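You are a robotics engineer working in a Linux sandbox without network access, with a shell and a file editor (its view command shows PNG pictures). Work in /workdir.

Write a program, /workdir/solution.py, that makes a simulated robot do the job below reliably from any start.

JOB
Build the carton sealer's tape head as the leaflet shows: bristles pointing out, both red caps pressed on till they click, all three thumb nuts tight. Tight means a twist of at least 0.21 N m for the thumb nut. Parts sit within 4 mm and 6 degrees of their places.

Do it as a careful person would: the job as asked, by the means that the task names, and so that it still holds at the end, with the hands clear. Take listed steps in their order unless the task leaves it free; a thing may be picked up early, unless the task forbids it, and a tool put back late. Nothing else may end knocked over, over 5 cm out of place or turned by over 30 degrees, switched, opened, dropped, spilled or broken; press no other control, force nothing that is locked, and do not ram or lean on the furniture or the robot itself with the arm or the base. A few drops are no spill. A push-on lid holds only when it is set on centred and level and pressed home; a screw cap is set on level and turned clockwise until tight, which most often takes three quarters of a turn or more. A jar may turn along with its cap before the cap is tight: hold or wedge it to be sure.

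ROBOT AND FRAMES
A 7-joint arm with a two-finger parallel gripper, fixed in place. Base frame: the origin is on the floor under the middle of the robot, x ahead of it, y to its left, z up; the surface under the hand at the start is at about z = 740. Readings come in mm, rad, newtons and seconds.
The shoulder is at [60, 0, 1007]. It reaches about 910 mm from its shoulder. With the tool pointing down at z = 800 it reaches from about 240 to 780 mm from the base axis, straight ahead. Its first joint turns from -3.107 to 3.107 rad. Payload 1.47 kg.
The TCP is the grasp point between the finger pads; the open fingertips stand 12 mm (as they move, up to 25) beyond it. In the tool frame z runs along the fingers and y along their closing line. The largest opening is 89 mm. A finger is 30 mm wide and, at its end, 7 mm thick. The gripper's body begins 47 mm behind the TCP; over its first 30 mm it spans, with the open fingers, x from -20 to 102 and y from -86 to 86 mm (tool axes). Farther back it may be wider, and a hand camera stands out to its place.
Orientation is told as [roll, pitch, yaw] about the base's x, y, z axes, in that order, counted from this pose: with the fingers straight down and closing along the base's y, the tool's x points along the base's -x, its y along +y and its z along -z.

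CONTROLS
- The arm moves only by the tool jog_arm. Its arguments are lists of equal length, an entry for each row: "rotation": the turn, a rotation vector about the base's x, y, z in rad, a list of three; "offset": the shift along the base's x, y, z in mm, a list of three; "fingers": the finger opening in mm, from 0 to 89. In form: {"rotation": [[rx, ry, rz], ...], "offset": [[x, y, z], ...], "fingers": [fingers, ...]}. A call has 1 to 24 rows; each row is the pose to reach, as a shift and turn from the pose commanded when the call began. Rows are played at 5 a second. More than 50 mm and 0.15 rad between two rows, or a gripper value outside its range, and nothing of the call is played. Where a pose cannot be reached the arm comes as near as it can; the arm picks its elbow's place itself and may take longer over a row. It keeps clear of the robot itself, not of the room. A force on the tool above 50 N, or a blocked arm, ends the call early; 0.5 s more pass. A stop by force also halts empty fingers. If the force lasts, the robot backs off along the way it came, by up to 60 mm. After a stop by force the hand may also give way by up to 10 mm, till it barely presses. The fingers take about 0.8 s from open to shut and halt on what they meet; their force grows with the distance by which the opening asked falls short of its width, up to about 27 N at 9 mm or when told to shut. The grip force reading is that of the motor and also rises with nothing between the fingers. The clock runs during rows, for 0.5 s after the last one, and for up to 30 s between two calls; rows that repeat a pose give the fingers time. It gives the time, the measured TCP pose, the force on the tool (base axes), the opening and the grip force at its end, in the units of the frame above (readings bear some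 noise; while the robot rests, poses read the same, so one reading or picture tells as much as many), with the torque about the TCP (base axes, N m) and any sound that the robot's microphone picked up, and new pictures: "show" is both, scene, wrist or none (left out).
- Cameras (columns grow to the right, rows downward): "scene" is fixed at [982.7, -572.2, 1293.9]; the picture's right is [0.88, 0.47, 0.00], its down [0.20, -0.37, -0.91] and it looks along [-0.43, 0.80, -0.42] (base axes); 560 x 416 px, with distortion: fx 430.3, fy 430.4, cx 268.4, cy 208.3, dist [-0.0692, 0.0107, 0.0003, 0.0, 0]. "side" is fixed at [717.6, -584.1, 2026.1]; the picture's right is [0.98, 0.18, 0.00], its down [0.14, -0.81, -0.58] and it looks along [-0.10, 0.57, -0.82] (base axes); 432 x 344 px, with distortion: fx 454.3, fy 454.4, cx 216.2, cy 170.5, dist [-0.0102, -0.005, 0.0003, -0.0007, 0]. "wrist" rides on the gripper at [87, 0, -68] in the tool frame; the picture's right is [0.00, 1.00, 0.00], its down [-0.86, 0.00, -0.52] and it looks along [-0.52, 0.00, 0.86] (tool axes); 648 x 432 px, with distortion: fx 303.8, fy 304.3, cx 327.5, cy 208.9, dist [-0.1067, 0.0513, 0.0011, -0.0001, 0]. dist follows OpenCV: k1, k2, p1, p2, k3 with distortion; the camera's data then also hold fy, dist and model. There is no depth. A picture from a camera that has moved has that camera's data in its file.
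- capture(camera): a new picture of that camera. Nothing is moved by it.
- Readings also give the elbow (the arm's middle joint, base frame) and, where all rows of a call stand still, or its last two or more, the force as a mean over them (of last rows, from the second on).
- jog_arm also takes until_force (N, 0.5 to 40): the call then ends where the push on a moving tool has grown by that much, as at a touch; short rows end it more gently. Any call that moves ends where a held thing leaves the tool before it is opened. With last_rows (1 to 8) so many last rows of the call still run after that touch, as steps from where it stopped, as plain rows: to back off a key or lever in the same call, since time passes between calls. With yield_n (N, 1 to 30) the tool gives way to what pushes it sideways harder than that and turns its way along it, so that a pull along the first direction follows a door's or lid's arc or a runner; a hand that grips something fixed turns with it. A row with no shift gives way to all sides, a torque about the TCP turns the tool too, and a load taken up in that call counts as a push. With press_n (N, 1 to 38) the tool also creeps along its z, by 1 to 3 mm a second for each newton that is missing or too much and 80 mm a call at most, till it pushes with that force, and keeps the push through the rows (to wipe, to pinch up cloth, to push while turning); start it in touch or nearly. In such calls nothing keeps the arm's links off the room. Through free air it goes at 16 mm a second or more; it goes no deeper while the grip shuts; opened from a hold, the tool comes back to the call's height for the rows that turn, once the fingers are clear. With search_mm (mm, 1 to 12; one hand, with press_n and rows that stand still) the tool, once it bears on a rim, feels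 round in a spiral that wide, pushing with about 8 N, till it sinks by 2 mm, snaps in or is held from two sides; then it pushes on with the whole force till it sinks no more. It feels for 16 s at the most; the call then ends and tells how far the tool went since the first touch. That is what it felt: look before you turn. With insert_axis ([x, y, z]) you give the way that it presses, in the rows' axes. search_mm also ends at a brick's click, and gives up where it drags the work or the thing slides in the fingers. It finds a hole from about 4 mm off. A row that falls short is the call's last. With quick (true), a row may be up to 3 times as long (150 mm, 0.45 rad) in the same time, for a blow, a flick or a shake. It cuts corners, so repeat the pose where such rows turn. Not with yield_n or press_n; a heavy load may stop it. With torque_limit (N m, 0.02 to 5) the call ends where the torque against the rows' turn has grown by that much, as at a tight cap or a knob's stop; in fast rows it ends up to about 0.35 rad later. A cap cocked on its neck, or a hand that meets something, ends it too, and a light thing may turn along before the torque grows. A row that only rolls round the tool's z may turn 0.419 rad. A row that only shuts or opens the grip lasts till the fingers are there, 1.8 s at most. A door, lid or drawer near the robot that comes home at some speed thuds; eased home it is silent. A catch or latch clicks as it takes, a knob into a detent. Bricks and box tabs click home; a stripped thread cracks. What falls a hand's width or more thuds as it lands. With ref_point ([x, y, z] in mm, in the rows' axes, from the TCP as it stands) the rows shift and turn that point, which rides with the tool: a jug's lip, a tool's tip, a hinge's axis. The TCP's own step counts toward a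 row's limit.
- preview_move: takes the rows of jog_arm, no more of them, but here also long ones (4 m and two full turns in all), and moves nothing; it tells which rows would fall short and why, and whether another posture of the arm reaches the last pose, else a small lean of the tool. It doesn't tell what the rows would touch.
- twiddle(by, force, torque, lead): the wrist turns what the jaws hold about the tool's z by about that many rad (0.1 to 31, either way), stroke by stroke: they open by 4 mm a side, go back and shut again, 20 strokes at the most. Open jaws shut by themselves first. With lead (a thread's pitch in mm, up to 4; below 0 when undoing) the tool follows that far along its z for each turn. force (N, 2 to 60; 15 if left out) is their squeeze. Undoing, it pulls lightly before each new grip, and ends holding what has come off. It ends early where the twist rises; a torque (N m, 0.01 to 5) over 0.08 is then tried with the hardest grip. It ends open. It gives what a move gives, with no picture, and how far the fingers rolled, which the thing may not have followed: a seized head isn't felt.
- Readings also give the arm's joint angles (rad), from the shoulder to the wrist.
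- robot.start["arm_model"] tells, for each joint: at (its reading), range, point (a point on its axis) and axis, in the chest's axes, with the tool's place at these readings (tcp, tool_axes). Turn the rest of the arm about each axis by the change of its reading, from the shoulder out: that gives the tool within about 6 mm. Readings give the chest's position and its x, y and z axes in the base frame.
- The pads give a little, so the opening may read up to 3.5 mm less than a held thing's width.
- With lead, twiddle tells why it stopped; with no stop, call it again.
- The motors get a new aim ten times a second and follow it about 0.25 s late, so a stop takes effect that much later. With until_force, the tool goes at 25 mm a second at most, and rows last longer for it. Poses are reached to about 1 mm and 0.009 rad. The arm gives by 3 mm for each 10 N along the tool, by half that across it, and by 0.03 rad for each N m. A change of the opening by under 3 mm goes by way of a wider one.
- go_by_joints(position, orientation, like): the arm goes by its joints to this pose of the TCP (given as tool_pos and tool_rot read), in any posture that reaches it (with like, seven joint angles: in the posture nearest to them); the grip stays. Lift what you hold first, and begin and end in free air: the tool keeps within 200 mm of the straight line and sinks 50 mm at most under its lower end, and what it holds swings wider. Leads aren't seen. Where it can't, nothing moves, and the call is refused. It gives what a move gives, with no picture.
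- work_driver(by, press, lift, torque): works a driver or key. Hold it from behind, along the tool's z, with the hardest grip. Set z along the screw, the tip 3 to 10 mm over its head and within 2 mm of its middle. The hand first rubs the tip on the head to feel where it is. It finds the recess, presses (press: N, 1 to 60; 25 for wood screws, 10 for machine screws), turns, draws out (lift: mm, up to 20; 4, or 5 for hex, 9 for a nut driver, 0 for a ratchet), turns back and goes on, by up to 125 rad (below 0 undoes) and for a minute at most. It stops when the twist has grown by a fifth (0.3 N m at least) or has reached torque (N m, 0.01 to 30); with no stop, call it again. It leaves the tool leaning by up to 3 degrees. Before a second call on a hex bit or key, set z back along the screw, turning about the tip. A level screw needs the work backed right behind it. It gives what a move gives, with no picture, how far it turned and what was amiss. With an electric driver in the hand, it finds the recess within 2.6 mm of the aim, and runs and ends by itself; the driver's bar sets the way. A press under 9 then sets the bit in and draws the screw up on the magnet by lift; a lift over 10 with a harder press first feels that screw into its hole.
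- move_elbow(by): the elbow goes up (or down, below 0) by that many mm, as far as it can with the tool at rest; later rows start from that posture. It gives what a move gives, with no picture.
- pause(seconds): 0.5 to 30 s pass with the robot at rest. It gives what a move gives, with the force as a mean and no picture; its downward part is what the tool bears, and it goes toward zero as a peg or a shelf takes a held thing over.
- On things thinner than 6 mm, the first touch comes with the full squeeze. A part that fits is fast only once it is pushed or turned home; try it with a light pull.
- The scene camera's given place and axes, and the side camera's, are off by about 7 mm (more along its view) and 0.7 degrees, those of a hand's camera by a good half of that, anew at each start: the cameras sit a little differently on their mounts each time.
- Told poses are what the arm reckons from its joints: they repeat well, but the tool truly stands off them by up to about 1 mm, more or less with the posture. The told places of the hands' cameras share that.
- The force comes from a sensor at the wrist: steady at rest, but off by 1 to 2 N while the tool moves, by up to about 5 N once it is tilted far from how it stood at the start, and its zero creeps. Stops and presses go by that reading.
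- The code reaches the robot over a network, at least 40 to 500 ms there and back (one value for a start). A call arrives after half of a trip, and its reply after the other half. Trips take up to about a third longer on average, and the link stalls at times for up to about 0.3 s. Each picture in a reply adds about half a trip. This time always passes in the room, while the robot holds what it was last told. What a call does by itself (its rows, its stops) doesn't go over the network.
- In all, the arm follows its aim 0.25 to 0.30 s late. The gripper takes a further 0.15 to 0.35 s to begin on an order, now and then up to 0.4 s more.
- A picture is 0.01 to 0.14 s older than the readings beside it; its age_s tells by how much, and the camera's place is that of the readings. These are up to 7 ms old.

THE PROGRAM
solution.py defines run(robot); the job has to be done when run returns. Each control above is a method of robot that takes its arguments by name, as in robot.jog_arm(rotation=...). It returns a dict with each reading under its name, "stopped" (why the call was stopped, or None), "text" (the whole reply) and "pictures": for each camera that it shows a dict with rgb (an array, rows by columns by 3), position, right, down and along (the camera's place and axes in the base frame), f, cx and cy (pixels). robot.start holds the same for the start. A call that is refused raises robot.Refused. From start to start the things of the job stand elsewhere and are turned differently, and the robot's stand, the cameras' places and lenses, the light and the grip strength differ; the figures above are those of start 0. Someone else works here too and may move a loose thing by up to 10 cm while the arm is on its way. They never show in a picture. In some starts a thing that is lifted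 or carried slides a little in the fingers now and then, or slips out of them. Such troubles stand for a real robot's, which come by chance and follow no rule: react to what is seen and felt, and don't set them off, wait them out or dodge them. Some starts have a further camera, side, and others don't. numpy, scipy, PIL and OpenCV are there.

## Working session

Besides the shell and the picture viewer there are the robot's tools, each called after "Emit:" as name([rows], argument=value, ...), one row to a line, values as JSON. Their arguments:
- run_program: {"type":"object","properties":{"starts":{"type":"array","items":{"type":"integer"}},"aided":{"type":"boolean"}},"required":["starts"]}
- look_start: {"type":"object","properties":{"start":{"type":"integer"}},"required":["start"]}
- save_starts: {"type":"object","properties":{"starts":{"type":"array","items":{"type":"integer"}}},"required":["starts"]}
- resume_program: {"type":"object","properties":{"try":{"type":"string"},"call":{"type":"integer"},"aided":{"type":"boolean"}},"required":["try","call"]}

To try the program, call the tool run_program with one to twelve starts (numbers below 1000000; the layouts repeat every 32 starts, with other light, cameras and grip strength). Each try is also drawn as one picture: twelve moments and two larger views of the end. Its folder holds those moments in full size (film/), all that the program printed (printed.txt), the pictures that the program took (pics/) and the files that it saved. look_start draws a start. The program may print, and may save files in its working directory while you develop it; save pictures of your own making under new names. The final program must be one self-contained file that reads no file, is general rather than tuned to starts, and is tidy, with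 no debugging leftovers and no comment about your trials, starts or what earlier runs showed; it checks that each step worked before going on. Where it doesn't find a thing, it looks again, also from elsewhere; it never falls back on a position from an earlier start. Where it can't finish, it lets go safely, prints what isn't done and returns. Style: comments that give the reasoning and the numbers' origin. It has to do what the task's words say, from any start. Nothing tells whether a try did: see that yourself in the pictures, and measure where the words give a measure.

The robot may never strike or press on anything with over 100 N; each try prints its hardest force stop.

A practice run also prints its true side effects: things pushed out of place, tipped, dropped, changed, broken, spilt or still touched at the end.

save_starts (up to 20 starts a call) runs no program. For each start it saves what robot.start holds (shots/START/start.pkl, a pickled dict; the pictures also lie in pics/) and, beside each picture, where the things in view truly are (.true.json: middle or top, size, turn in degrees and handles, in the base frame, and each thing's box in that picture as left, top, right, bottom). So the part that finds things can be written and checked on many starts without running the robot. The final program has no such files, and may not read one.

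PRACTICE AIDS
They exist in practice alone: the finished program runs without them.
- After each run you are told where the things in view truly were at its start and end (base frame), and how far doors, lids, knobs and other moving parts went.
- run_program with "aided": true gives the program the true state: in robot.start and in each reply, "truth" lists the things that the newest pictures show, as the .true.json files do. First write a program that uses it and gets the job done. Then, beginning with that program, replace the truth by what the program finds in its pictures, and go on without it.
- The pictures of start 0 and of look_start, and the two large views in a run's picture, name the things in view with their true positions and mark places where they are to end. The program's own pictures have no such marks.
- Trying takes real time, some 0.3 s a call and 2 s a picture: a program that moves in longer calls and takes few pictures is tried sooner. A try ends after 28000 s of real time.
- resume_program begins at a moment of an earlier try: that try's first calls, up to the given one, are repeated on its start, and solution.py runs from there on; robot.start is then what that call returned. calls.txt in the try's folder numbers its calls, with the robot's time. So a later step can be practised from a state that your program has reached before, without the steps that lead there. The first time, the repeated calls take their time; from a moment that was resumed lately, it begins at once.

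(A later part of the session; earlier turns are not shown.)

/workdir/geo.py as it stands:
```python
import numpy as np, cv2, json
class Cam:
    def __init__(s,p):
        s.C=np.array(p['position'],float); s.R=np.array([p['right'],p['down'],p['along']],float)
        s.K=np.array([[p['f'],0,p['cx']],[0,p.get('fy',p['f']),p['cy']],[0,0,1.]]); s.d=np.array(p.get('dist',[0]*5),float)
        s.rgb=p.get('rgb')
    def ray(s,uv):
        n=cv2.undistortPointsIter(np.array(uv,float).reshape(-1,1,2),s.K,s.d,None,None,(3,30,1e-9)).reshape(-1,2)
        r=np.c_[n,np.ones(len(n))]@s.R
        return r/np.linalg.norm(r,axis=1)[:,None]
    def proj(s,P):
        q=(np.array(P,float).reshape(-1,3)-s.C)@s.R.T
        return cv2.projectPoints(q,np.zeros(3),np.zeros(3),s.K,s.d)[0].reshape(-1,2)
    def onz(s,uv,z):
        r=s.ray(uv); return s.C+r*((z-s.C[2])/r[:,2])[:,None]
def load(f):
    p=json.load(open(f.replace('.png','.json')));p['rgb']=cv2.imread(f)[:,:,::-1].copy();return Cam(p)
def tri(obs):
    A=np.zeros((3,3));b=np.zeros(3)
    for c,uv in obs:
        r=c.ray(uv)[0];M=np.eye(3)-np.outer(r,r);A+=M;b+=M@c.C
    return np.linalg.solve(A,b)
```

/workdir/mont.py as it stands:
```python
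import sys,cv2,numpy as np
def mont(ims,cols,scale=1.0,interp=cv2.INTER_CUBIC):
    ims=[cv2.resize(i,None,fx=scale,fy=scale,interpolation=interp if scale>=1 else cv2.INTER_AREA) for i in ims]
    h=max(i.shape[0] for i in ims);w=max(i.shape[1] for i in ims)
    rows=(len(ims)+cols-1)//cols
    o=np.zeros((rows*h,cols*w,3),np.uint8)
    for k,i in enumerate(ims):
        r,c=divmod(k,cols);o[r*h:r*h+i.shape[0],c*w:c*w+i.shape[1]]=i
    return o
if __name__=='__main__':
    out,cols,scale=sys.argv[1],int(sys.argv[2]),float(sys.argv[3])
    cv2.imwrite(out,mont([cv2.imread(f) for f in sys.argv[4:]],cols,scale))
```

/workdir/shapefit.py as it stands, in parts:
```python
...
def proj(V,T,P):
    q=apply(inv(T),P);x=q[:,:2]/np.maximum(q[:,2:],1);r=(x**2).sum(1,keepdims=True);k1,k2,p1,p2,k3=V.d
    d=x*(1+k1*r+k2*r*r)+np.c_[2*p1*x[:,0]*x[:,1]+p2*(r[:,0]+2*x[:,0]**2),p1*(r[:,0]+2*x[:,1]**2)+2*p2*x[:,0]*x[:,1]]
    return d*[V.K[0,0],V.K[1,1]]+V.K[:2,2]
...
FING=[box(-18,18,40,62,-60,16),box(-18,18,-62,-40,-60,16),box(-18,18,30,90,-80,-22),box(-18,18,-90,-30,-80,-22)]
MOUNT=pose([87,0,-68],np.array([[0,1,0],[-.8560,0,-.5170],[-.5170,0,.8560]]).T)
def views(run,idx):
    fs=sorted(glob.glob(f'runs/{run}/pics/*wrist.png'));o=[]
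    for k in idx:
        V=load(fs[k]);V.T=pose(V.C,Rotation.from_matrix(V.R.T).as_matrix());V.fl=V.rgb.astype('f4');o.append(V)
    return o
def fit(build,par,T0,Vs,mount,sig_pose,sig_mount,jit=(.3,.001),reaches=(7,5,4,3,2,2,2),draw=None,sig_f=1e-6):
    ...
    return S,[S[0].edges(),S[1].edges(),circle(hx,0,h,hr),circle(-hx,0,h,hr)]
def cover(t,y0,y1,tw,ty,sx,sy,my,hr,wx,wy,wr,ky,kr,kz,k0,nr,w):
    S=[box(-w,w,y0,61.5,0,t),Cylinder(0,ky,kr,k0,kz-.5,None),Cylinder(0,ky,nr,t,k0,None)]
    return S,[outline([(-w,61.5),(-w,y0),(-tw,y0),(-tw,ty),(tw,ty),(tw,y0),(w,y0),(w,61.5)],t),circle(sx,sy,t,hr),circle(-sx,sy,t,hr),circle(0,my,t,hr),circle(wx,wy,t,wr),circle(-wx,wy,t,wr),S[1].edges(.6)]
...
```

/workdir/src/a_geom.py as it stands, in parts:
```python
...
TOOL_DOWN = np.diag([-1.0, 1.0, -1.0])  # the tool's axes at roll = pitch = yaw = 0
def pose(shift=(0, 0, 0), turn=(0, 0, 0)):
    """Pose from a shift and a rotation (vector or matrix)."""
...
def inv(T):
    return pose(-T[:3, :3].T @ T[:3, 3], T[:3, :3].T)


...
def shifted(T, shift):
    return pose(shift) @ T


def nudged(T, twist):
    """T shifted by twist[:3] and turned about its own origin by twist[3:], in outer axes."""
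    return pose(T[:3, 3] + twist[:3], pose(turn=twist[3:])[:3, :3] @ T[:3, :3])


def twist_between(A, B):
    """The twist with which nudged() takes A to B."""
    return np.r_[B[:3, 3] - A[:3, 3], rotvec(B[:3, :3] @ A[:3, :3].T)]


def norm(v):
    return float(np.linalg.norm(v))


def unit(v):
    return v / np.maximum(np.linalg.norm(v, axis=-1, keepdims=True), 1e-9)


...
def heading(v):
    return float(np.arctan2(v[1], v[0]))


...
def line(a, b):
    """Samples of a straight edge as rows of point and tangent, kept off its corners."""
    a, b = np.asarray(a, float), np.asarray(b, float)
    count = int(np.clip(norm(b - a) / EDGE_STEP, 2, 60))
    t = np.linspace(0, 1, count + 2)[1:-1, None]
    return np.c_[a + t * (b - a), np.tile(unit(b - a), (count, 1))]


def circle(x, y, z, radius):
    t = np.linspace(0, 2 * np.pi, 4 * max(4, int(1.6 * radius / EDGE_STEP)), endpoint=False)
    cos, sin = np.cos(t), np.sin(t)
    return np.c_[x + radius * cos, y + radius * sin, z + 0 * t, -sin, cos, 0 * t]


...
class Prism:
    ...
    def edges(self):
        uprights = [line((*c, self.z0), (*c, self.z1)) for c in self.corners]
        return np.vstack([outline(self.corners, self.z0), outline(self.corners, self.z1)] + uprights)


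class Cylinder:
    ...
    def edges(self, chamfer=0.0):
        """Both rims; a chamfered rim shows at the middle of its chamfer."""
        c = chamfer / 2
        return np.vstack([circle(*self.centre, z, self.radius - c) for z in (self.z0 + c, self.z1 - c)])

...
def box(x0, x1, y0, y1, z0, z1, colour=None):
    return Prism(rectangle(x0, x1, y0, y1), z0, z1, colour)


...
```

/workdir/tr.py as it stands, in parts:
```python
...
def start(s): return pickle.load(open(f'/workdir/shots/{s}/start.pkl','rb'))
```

```bash
cd /workdir; export OMP_NUM_THREADS=1 OPENBLAS_NUM_THREADS=1; cat > sf2.py <<'E'
from shapefit import *
import functools as ft
R='006_start2';A=lambda x,y,a,z=740:pose([x,y,z],[0,0,np.radians(a)]);flat=[5,5,1e-3,1e-5,1e-5,.1];fix=[1e-4]*3+[1e-6]*3;fz=[5,5,3,1e-5,1e-5,.1]
m=np.load('m.npy');m[2]=1.3;O=[]
_,i=fit(ft.partial(brush,h=60),dict(w=22,d=7,hx=12,hr=3.5,bw=7,bl=27,b0=6,b1=54),A(402,-141,21)@pose([0,10,0]),views(R,[3,6,7,8,9,10]),m,fz,fix,draw=3);O+=i[:2]
_,i=fit(arm,dict(t=7,x0=-12,x1=102,w=12,hr=12,hz=61,hb=6,ox=30,orr=3.5,lx=54,lz=22,lr=2.5,ax=92,az=69.5,ar=4,at=2.6),A(427,-229,-27)@pose([-45,0,0]),views(R,[1,2,3,4,5,8,9,10]),m,flat,fix,draw=2);O+=i[2:4]
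_,i=fit(ft.partial(cover,w=125),dict(t=3,y0=-23.5,tw=32,ty=-61.5,sx=110,sy=44.5,my=-3.5,hr=4.7,wx=80,wy=4.5,wr=19,ky=46,kr=10,kz=32,k0=16,nr=8),A(602,-444,-30),views(R,[11,12,13,14]),m,flat,fix,draw=2);O+=i[1:3]
_,i=fit(link,dict(l=82,w=8,t=7,hx=73.5,hr=4),A(345,24,-91,756),views(R,[29,30,31,38,39,40]),m,fz,fix,draw=2);O+=i[1:2]
_,i=fit(tube,dict(r=18,h=50,b=9,rt=17.6),A(331,465,0),views(R,[35,36,37]),m,flat,fix,draw=4);O+=i[:1]
_,i=fit(tube,dict(r=11,h=54,b=4.7,rt=10.6),A(512,494,0),views(R,[44,45,46]),m,flat,fix,draw=4);O+=i[:1]
_,i=fit(tube,dict(r=13,h=54,b=5,rt=12.6),A(410,81,0),views(R,[38,39,40,30,31]),m,flat,fix,draw=4)
_,i=fit(tube,dict(r=9,h=62,b=5,rt=8.6),A(394,130,0),views(R,[38,39,40,30,31]),m,flat,fix,draw=4)
Vs=views(R,[41,42,43])
_,i=fit(tube,dict(r=15,h=12,b=5,rt=14.6),pose(Vs[1].onz([150+733/2.4,30+473/2.4],752)[0]-[0,0,12]),Vs,m,flat,fix,draw=6);O+=i[:2]
def cap(r,h,rt):
    S=[Cylinder(0,0,r,0,h,None)];return S,[circle(0,0,h,rt),circle(0,0,0.,r)]
_,i=fit(cap,dict(r=8.5,h=15,rt=9),A(572,270,0),Vs,m,flat,fix,draw=8);O+=i[2:3]
cv2.imwrite('v/a.png',mont(O,3))
E
python3 sf2.py | grep -v jitter
```

```text
w=21.80 d=6.93 hx=12.03 hr=3.46 bw=6.38 bl=27.24 b0=5.70(±0.4) b1=54.29
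 pose [ 398.91 -131.43  739.87] [ 0.   -0.   21.32] mount [-0.25 -1.45  1.3 ] [0.12 0.17 0.19] f 0.0 mad 0.186
t=7.83(±0.2) x0=-12.19 x1=102.29 w=12.18 hr=10.99 hz=60.76(±0.2) hb=5.61 ox=30.07 orr=3.59 lx=54.34 lz=23.78(±0.3) lr=2.48 ax=90.18 az=69.61(±0.2) ar=3.95 at=2.51
 pose [ 387.67 -208.38  740.  ] [  0.    -0.   -26.93] mount [-0.25 -1.45  1.3 ] [0.12 0.17 0.19] f -0.0 mad 0.17Traceback (most recent call last):
  File "/workdir/sf2.py", line 7, in <module>
    _,i=fit(ft.partial(cover,w=125),dict(t=3,y0=-23.5,tw=32,ty=-61.5,sx=110,sy=44.5,my=-3.5,hr=4.7,wx=80,wy=4.5,wr=19,ky=46,kr=10,kz=32,k0=16,nr=8),A(602,-444,-30),views(R,[11,12,13,14]),m,flat,fix,draw=2);O+=i[1:3]
        ~~~^^^^^^^^^^^^^^^^^^^^^^^^^^^^^^^^^^^^^^^^^^^^^^^^^^^^^^^^^^^^^^^^^^^^^^^^^^^^^^^^^^^^^^^^^^^^^^^^^^^^^^^^^^^^^^^^^^^^^^^^^^^^^^^^^^^^^^^^^^^^^^^^^^^^^^^^^^^^^^^^^^^^^^^^^^^^^^^^^^^^^^^^^^^^^^^^^^
  File "/workdir/shapefit.py", line 38, in fit
    S,T,C,P,D=geo(x,k);uv=pj(x,V,C,P);d=pj(x,V,C,P+.1*D)-uv;nn=unit(d)[:,::-1]*[1,-1]
              ~~~^^^^^
  File "/workdir/shapefit.py", line 31, in geo
    S,E=build(**dict(zip(names,x[:n])));T=nudged(T0,x[n:n+6]);C=nudged(Vs[k].T@inv(MOUNT),x[n+13+6*k:n+19+6*k])@nudged(MOUNT,x[n+6:n+12])
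        ~~~~~^^^^^^^^^^^^^^^^^^^^^^^^^^
TypeError: cover() missing 1 required positional argument: 'y1'
```

View /workdir/v/a.png

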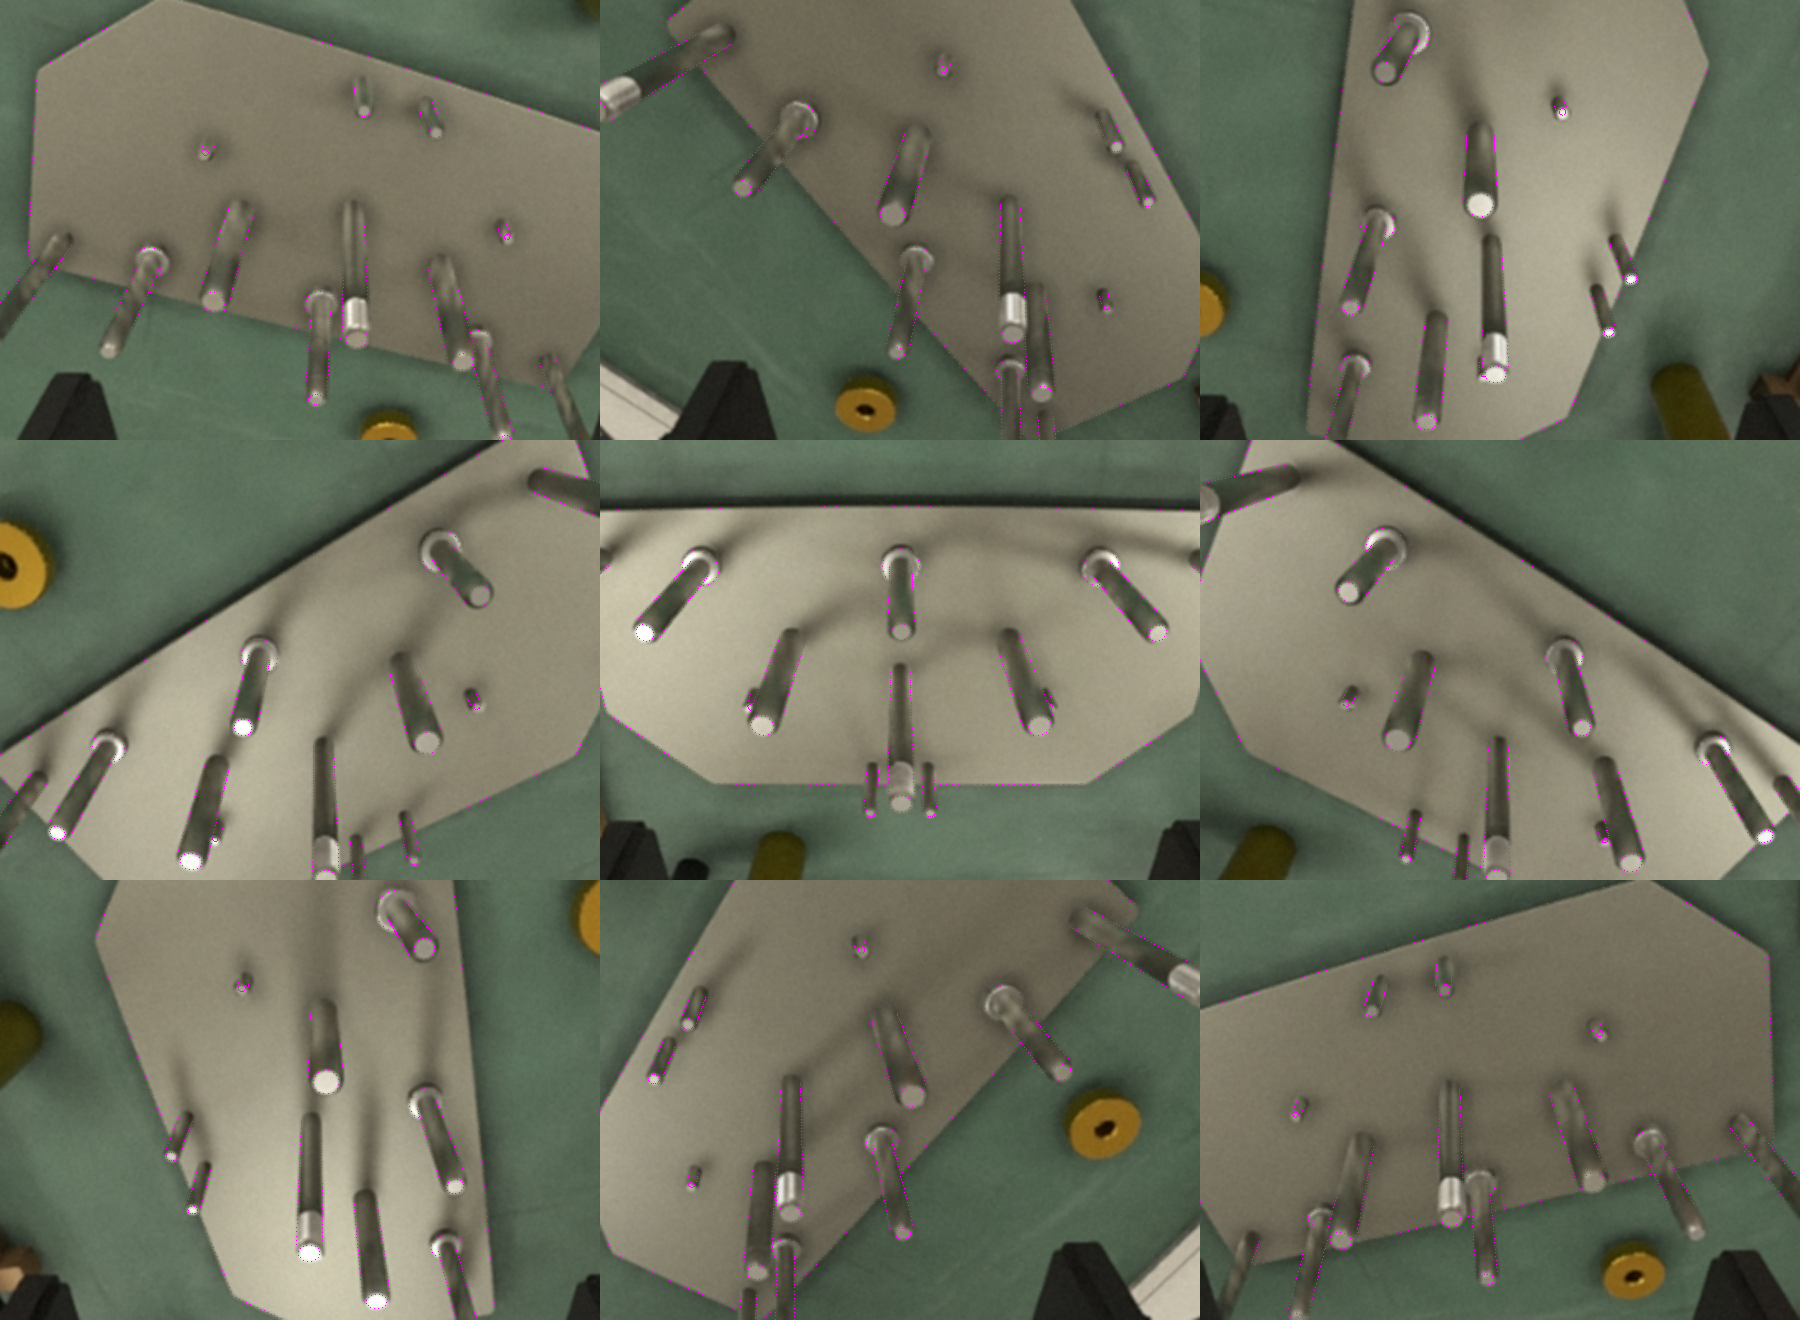

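```bash
cd /workdir; export OMP_NUM_THREADS=1 OPENBLAS_NUM_THREADS=1; sed -i 's/def cover(t,y0,y1,/def cover(t,y0,/' shapefit.py; python3 sf2.py | grep -v jitter | tail -n +5 | sed 's/mount.*f/ /'; python3 -c "
import cv2;i=cv2.imread('v/a.png');cv2.imwrite('v/a.png',i[440:])"
```

```text
t=3.73(±0.2) y0=-23.57 tw=32.00 ty=-61.58 sx=110.02 sy=44.48 my=-3.57 hr=4.68 wx=80.02 wy=4.45 wr=18.85 ky=47.55 kr=10.75 kz=32.00(±2.0) k0=16.00(±2.0) nr=7.33(±0.5)
 pose [ 602.11 -442.94  740.  ] [ -0.    0.  -29.5]   0.0 mad 0.066
l=81.77 w=7.83 t=6.47 hx=73.07 hr=3.50
 pose [345.27  24.41 756.37] [  0.    -0.   -91.48]   -0.0 mad 0.201
r=17.94 h=49.43(±0.2) b=9.21 rt=17.99
 pose [331.22 465.47 740.  ] [ 0. -0. -0.]   0.0 mad 0.132
r=11.12 h=53.27(±0.2) b=4.25 rt=11.07
 pose [512.22 494.45 740.  ] [0. 0. 0.]   -0.0 mad 0.131
r=12.82 h=53.96(±0.2) b=4.90 rt=12.41
 pose [409.92  81.52 740.  ] [-0.  0.  0.]   0.0 mad 0.186
r=8.72 h=61.36(±0.2) b=4.51 rt=8.94
 pose [394.18 130.2  740.  ] [ 0. -0. -0.]   0.0 mad 0.197
r=13.65 h=12.77(±0.3) b=4.43 rt=14.68
 pose [569.18 218.94 740.  ] [-0.  0.  0.]   -0.0 mad 0.473
r=8.73 h=13.76(±0.2) rt=9.06
 pose [571.75 270.54 740.  ] [-0.  0.  0.]   -0.0 mad 0.093
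```

View /workdir/v/a.png

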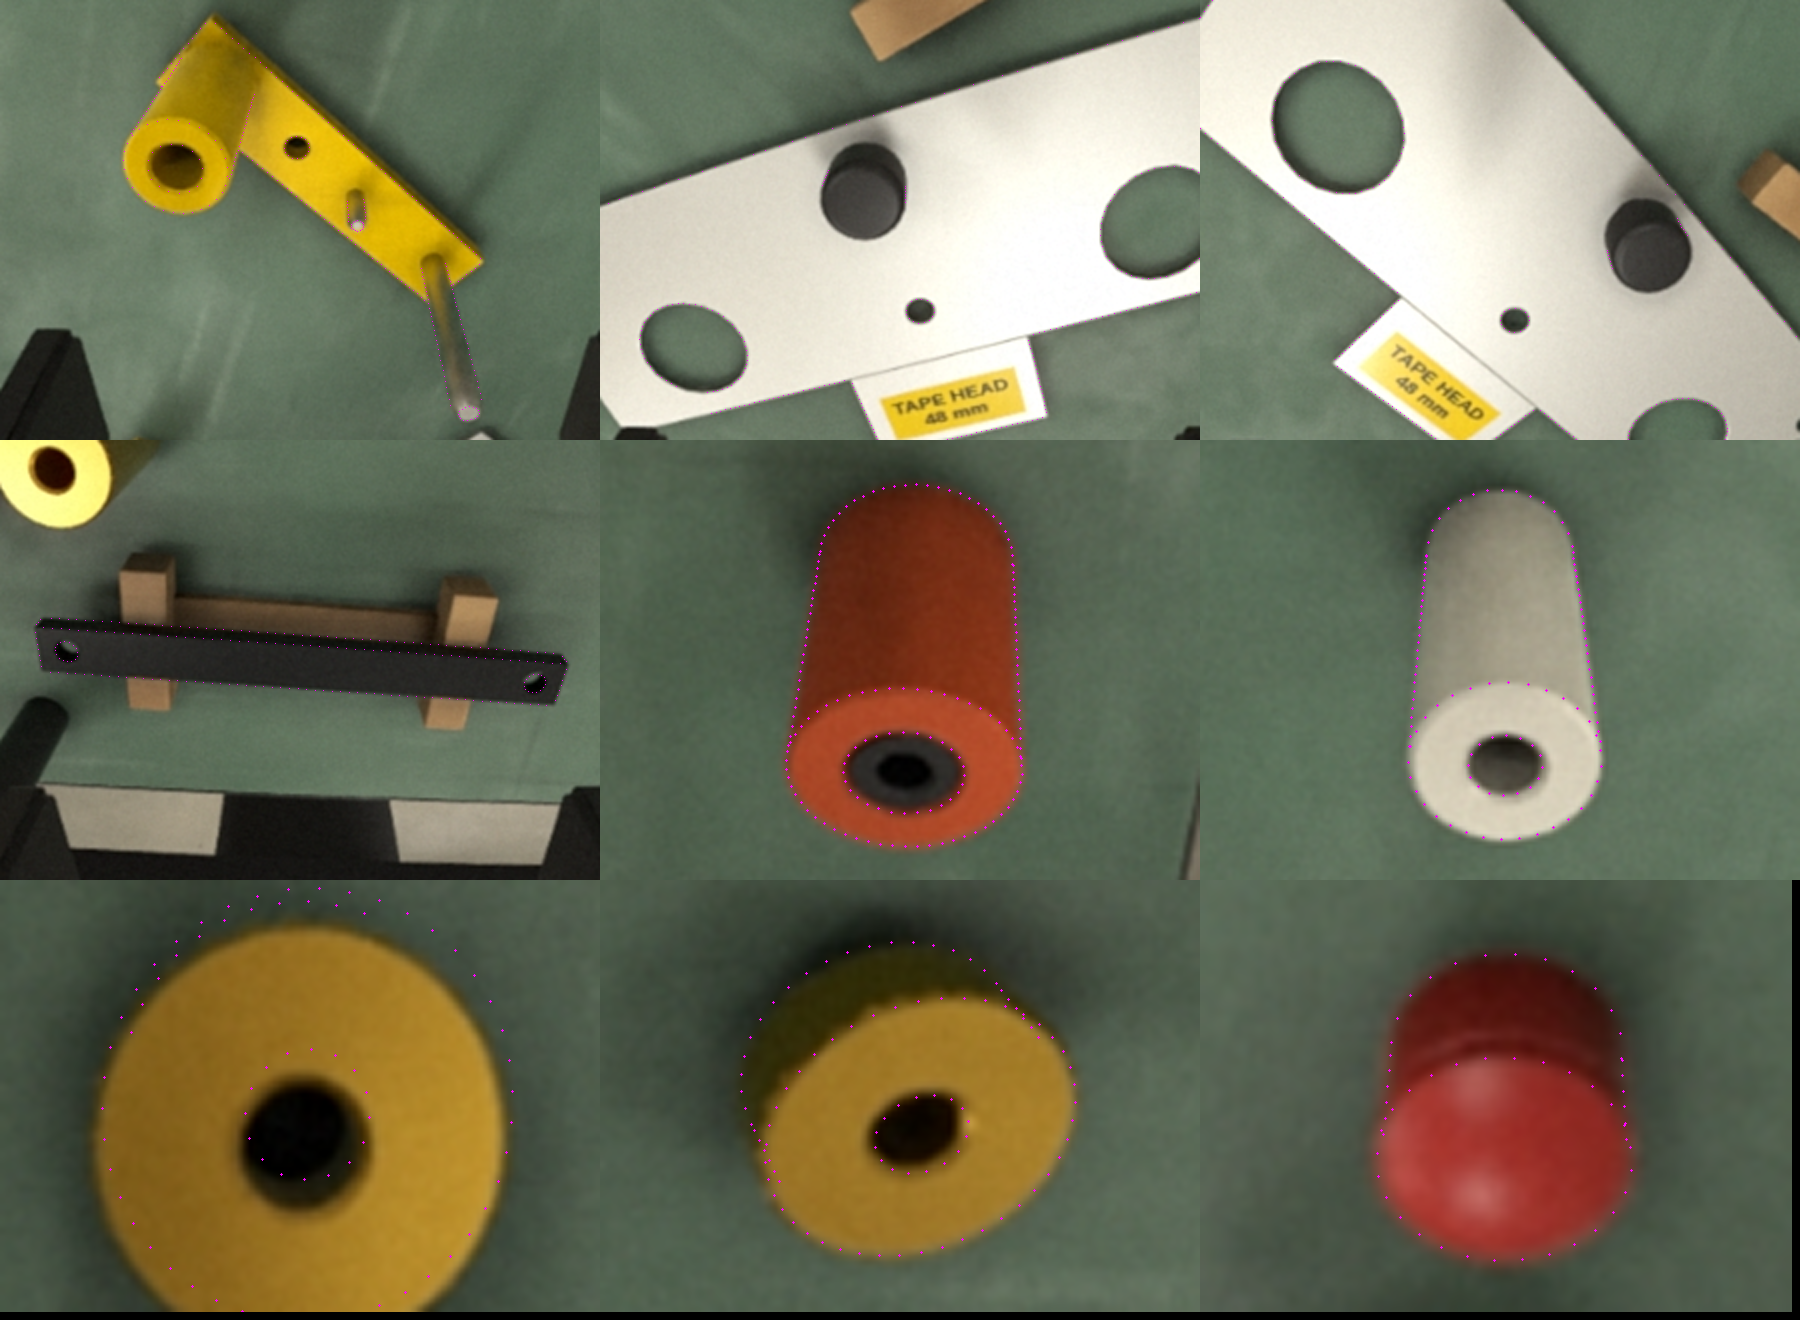

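```bash
cd /workdir; export OMP_NUM_THREADS=1 OPENBLAS_NUM_THREADS=1; cat > sf3.py <<'E'
from shapefit import *
import shapefit
from geo import tri
import functools as ft
R='006_start2';A=lambda x,y,a,z=740:pose([x,y,z],[0,0,np.radians(a)]);flat=[5,5,1e-3,1e-5,1e-5,.1];fix=[1e-4]*3+[1e-6]*3;fz=[5,5,3,1e-5,1e-5,.1]
m=np.load('m.npy');m[2]=1.1;O=[]
Vs=views(R,[41,42,43])
_,i=fit(tube,dict(r=15,h=10,b=5,rt=15),pose(Vs[1].onz([150+733/2.4,30+473/2.4],750)[0]-[0,0,10]),Vs,m,flat,fix,draw=6);O+=i[:3]
def knob(ky,kr,kz,k0,nr):
    S=[Cylinder(0,ky,kr,k0,kz-.5,None),Cylinder(0,ky,nr,4,k0,None)];return S,[S[0].edges(.6),circle(0,ky,4.,nr)]
_,i=fit(knob,dict(ky=44,kr=10,kz=32,k0=16,nr=8),A(602.1,-442.9,-29.5),views(R,[11,12,13,14]),m,fix,fix,draw=6,reaches=(9,7,5,4,3,2,2));O+=i[1:4]
fs=sorted(glob.glob(f'runs/{R}/pics/*wrist.png'));n=len(fs)
shapefit.FING[:]=[]
def pads(g,t,w,tip):
    S=[box(-w,w,g,g+t,tip-38,tip),box(-w,w,-g-t,-g,tip-38,tip)]
    E=[]
    for s in (-1,1): E+=[line((-w+3,s*g,tip),(w-3,s*g,tip)),line((-w,s*g,tip-25),(-w,s*g,tip-3)),line((w,s*(g+t),tip-25),(w,s*(g+t),tip-3)),line((w,s*g,tip-25),(w,s*g,tip-3))]
    return S,E
for k,f,tip in [(n-5,88.8,12),(n-4,60,20),(n-3,36,23),(n-2,20,24.5)]:
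    Vs=views(R,[k]);T=Vs[0].T@inv(MOUNT)
    _,i=fit(pads,dict(g=f/2,t=6,w=15,tip=tip),T,Vs,m,fix,fix,jit=(1e-4,1e-6),draw=2,reaches=(9,7,5,4,3,2,2));O+=i
del O[6]
cv2.imwrite('v/a.png',mont(O,3,.8))
Vs=views(R,[47,48,49]);O=[]
for V in Vs:
    u,v=np.meshgrid(np.arange(750,-700,-1.),np.arange(1000,200,-1.));P=np.c_[v.ravel(),u.ravel(),0*u.ravel()+745]
    mm=proj(V,V.T@inv(MOUNT)@nudged(MOUNT,m),P).reshape(*u.shape,2).astype('f4');O.append(cv2.remap(V.rgb[:,:,::-1],mm[...,0],mm[...,1],cv2.INTER_CUBIC))
o=np.hstack([O[0][:,:640],O[1][:,640:930],O[2][:,930:]]);cv2.imwrite('v/b.png',o)
E
python3 sf3.py | grep -v -E "jitter|pose"
```

```text
r=13.65 h=12.48(±0.3) b=4.39 rt=14.75
ky=47.68(±0.2) kr=10.77 kz=32.00(±2.0) k0=16.00(±2.0) nr=6.94(±0.2)
g=44.84 t=7.87 w=14.83 tip=10.85(±0.2)
g=30.14 t=7.57 w=15.03(±0.2) tip=19.45(±0.3)
g=18.23 t=7.47 w=14.54(±0.3) tip=23.20(±0.5)
g=10.09 t=7.34(±0.2) w=14.72(±0.6) tip=23.33(±0.9)
```

View /workdir/v/a.png

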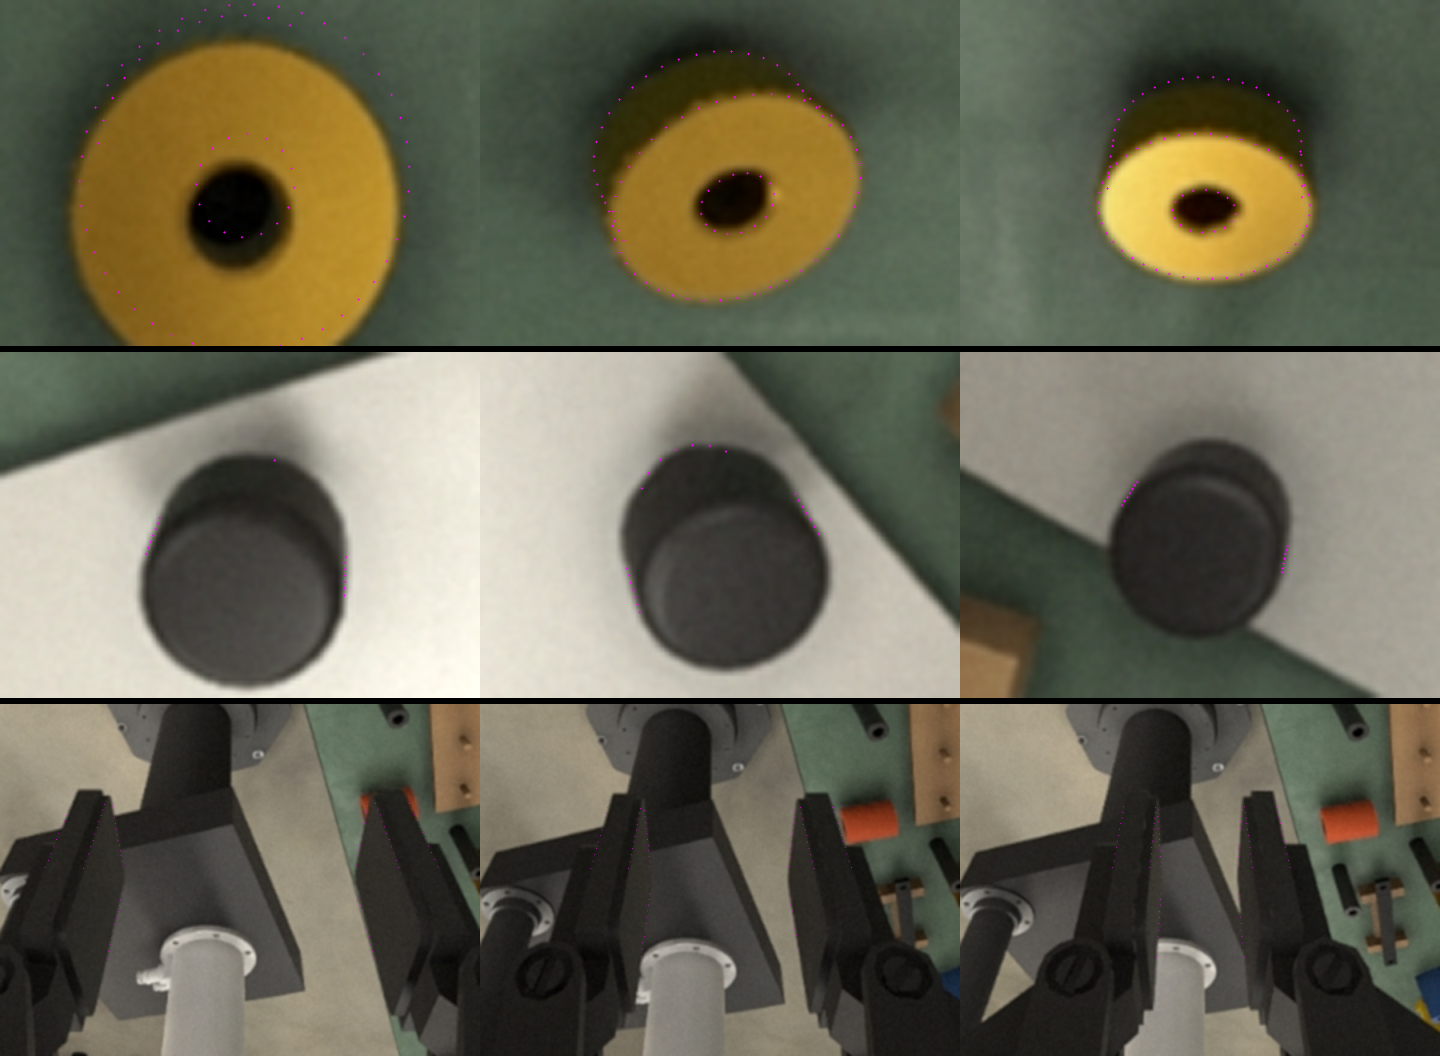

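View /workdir/v/b.png

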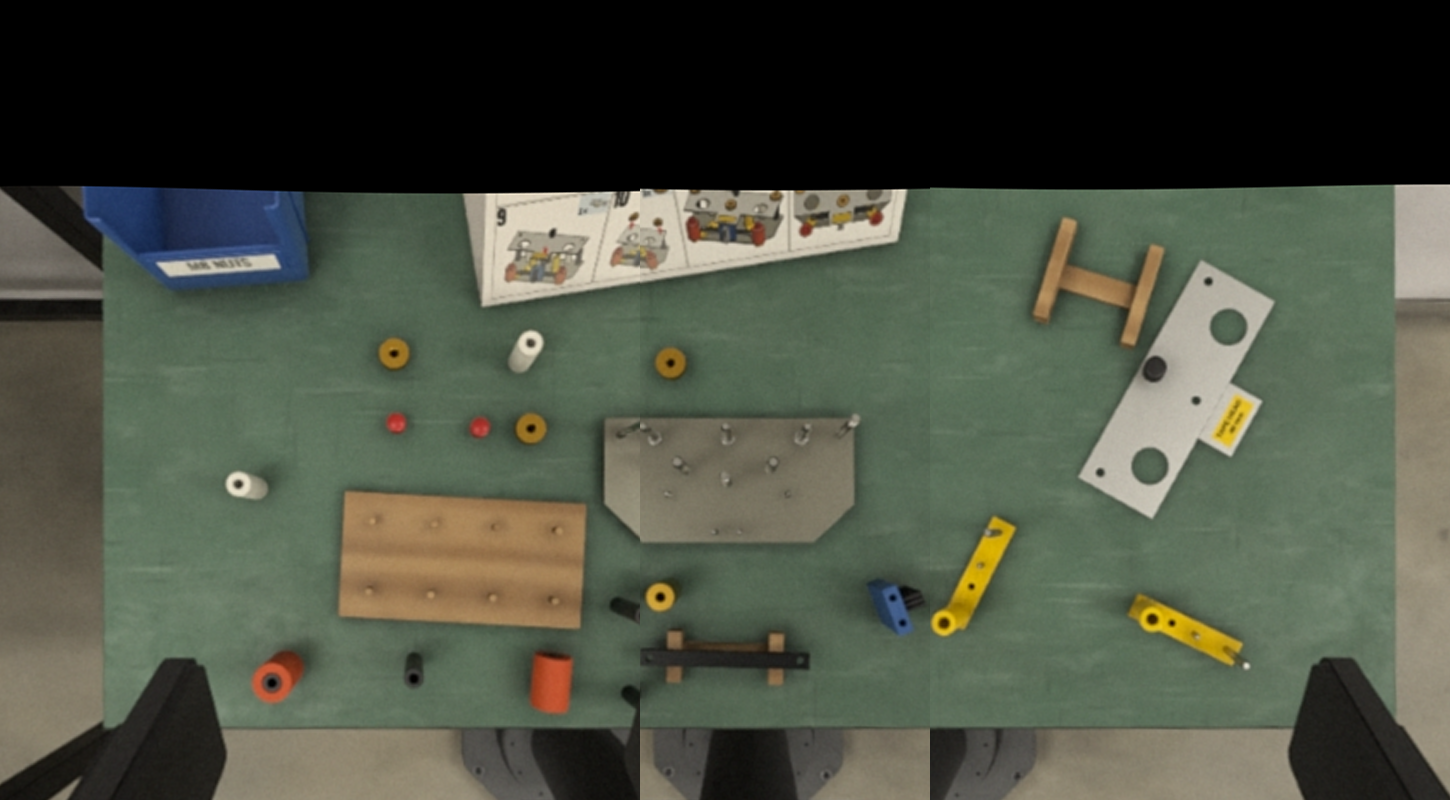

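```bash
cd /workdir; export OMP_NUM_THREADS=1 OPENBLAS_NUM_THREADS=1
cat > sf4.py <<'E'
from shapefit import *
from geo import tri
R='006_start2';A=lambda x,y,a,z=740:pose([x,y,z],[0,0,np.radians(a)]);flat=[5,5,1e-3,1e-5,1e-5,.1];fix=[1e-4]*3+[1e-6]*3
m=np.load('m.npy');m[2]=1.1;O=[]
Vs=views(R,[41,42,43])
def nut(r,h,b,z0):
    S=[Cylinder(0,0,r,z0,h-.4,None)];return S,[circle(0,0,h-.4,r),circle(0,0,h,b),circle(0,0,z0,r)]
_,i=fit(nut,dict(r=15,h=15,b=5,z0=4),pose(Vs[1].onz([150+733/2.4,30+473/2.4],755)[0]-[0,0,15]),Vs,m,flat,fix,draw=6);O+=i[:3]
def knob(ky,kr,kz,k0,nr):
    S=[Cylinder(0,ky,kr,k0,kz,None),Cylinder(0,ky,nr,4,k0,None)];return S,[S[0].edges(),circle(0,ky,4.,nr)]
_,i=fit(knob,dict(ky=47.5,kr=10.8,kz=31,k0=16,nr=7),A(602.1,-442.9,-29.5),views(R,[11,12,13,14]),m,fix,fix,draw=6,reaches=(5,4,3,2,2));O+=i[2:3]
V=views(R,[26,27,28])
for v,p in [(V[0],(569,219,748)),(V[1],(637,79,748)),(V[2],(569,219,748))]:
    u=proj(v,v.T,[p])[0].astype(int);u=np.maximum(u,[50,36]);O.append(cv2.resize(v.rgb[u[1]-36:u[1]+37,u[0]-50:u[0]+50,::-1],None,fx=6,fy=6,interpolation=cv2.INTER_CUBIC))
O+=[cv2.imread(f'shots/{s}/pics/000_wrist.png')[:,48:] for s in (3,)]
O+=[views('004_start2',[1])[0].rgb[:,:600,::-1]]
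cv2.imwrite('v/a.png',mont(O,3,1))
def leaf(w,d,h,z0):
    return [],[line((-w,0,z0),(w,0,z0)),line((-w,d,h),(w,d,h)),line((w,0,z0),(w,d,h)),line((-w,0,z0),(-w,d,h))]
import shapefit
Vs=views('004_start2',[1,2,3,4,5,6,9,10,11,12,13])+views(R,[47,48,16,17])
fit(leaf,dict(w=210,d=157,h=255,z0=5),A(727,60,-81.3),Vs,m,flat,fix,reaches=(20,14,9,5,4,3,2,2))
E
python3 sf4.py | grep -v -E "jitter"
```

```text
r=14.39 h=15.05(±0.4) b=4.41 z0=5.04(±0.4)
 pose [569.83 220.76 740.  ] [-0.  0. -0.] mount [-0.25 -1.45  1.1 ] [0.12 0.17 0.19] f 0.0 mad 0.215
ky=47.61(±0.2) kr=10.74 kz=30.03(±0.3) k0=14.80(±0.4) nr=6.76(±0.2)
 pose [ 602.1 -442.9  740. ] [  0.    0.  -29.5] mount [-0.25 -1.45  1.1 ] [0.12 0.17 0.19] f -0.0 mad 0.119
w=210.32(±0.2) d=151.01(±0.3) h=264.94(±0.2) z0=4.92(±0.3)
 pose [726.06  60.39 740.  ] [  0.    -0.   -81.01] mount [-0.25 -1.45  1.1 ] [0.12 0.17 0.19] f 0.0 mad 0.075
```

View /workdir/v/a.png

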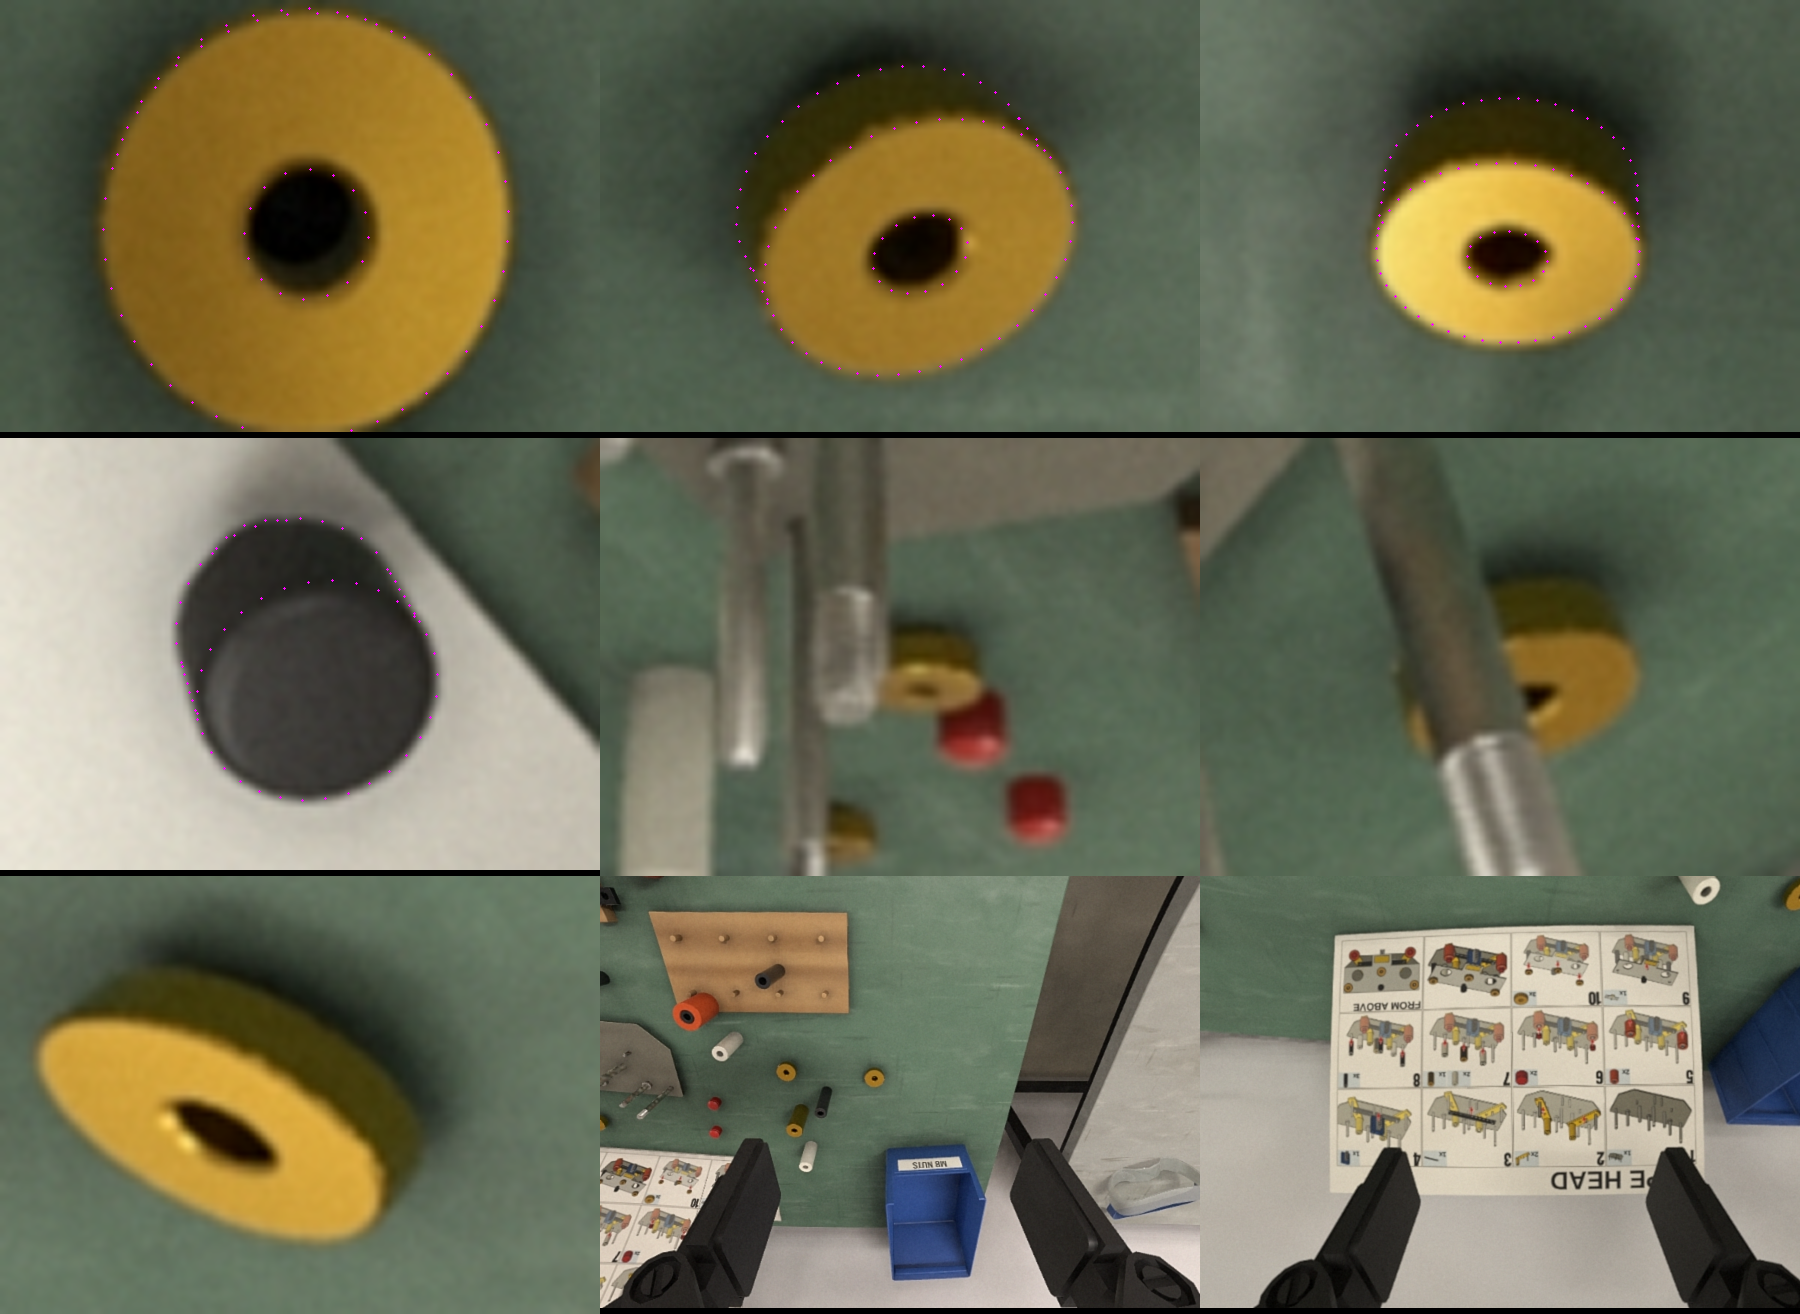

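```bash
cd /workdir
cat > exp1.py <<'E'
import pickle
SH=np.array([60.,0,0])
def polar(T):
    d=T[:3,3]-SH;az=heading(d);R=pose(turn=-az*Z)[:3,:3]@T[:3,:3];z=-R[:,2]
    t=unit(np.cross(Z,z))*np.arccos(np.clip(z[2],-1,1));x=pose(turn=-t)[:3,:3]@R[:,0]
    return np.array([az,np.hypot(*d[:2]),d[2],t[0],t[1],heading(x)])
def unpolar(c):
    return pose(SH,c[0]*Z)@pose([c[1],0,c[2]],[c[3],c[4],0])@pose(turn=(c[5]+np.pi)*Z)@pose(turn=TOOL_DOWN)
class Arm:
    def __init__(s,robot):
        s.r=robot;s.f=89.;s.log=[];s.take(robot.start)
    def take(s,o):
        s.o=o;s.T=pose(o['tool_pos'],Rotation.from_euler('xyz',o['tool_rot']).as_matrix()@TOOL_DOWN)
        s.log.append({k:v for k,v in o.items() if k not in('pictures','truth','text')});s.log[-1]['cam']={k:v for k,v in o['pictures'].get('wrist',{}).items() if k!='rgb'}
        return o
    def play(s,Ts,**kw):
        for i in range(0,len(Ts),24):
            w=np.array([twist_between(s.T,T) for T in Ts[i:i+24]]);k=kw if i+24>=len(Ts) else {}
            o=s.take(s.r.jog_arm(offset=w[:,:3].tolist(),rotation=w[:,3:].tolist(),fingers=[s.f]*len(w),**k))
            if o['stopped']: print('STOP',o['stopped'])
        return o
    def go(s,T,**kw):
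        a,b=polar(s.T),polar(T);F=[unpolar(a+(b-a)*t) for t in np.linspace(0,1,21)];w=np.array([twist_between(p,q) for p,q in zip(F,F[1:])])*20
        n=int(max(1,np.ceil(np.linalg.norm(w[:,:3],axis=1).max()/45),np.ceil(np.linalg.norm(w[:,3:],axis=1).max()/.135)))
        o=s.play([unpolar(a+(b-a)*t) for t in np.linspace(0,1,n+1)[1:]],**kw)
        s.log[-1]['want']=T
        return o
def run(robot):
    a=Arm(robot)
    MOUNT=pose([87,0,-68],np.array([[0,1,0],[-.8560,0,-.5170],[-.5170,0,.8560]]).T)
    for az in (-55,-20,15,50,85): a.go(unpolar([np.radians(az),570,1065,0,-.63,0]),show='wrist')
    for az in (88,52,15,-22,-58): a.go(unpolar([np.radians(az),415,1050,0,-.3,0]),show='wrist')
    p=[t for t in robot.start['truth'] if 'side plate' in t['name']][0]['centre'];d=np.array(p)-SH
    for psi in (0,2.2,-2.2):
        a.go(unpolar([heading(d),np.hypot(*d[:2]),890,0,0,psi])@pose([10,0,0]),show='wrist')
    for ax in (X,Y):
        for k in (.3,.3,.3,-.3,-.3,-.3): a.go(shifted(a.T,k*ax))
    pickle.dump(a.log,open('log.pkl','wb'))
E
cat src/a_geom.py exp1.py > solution.py
```

```text
(no output)
```

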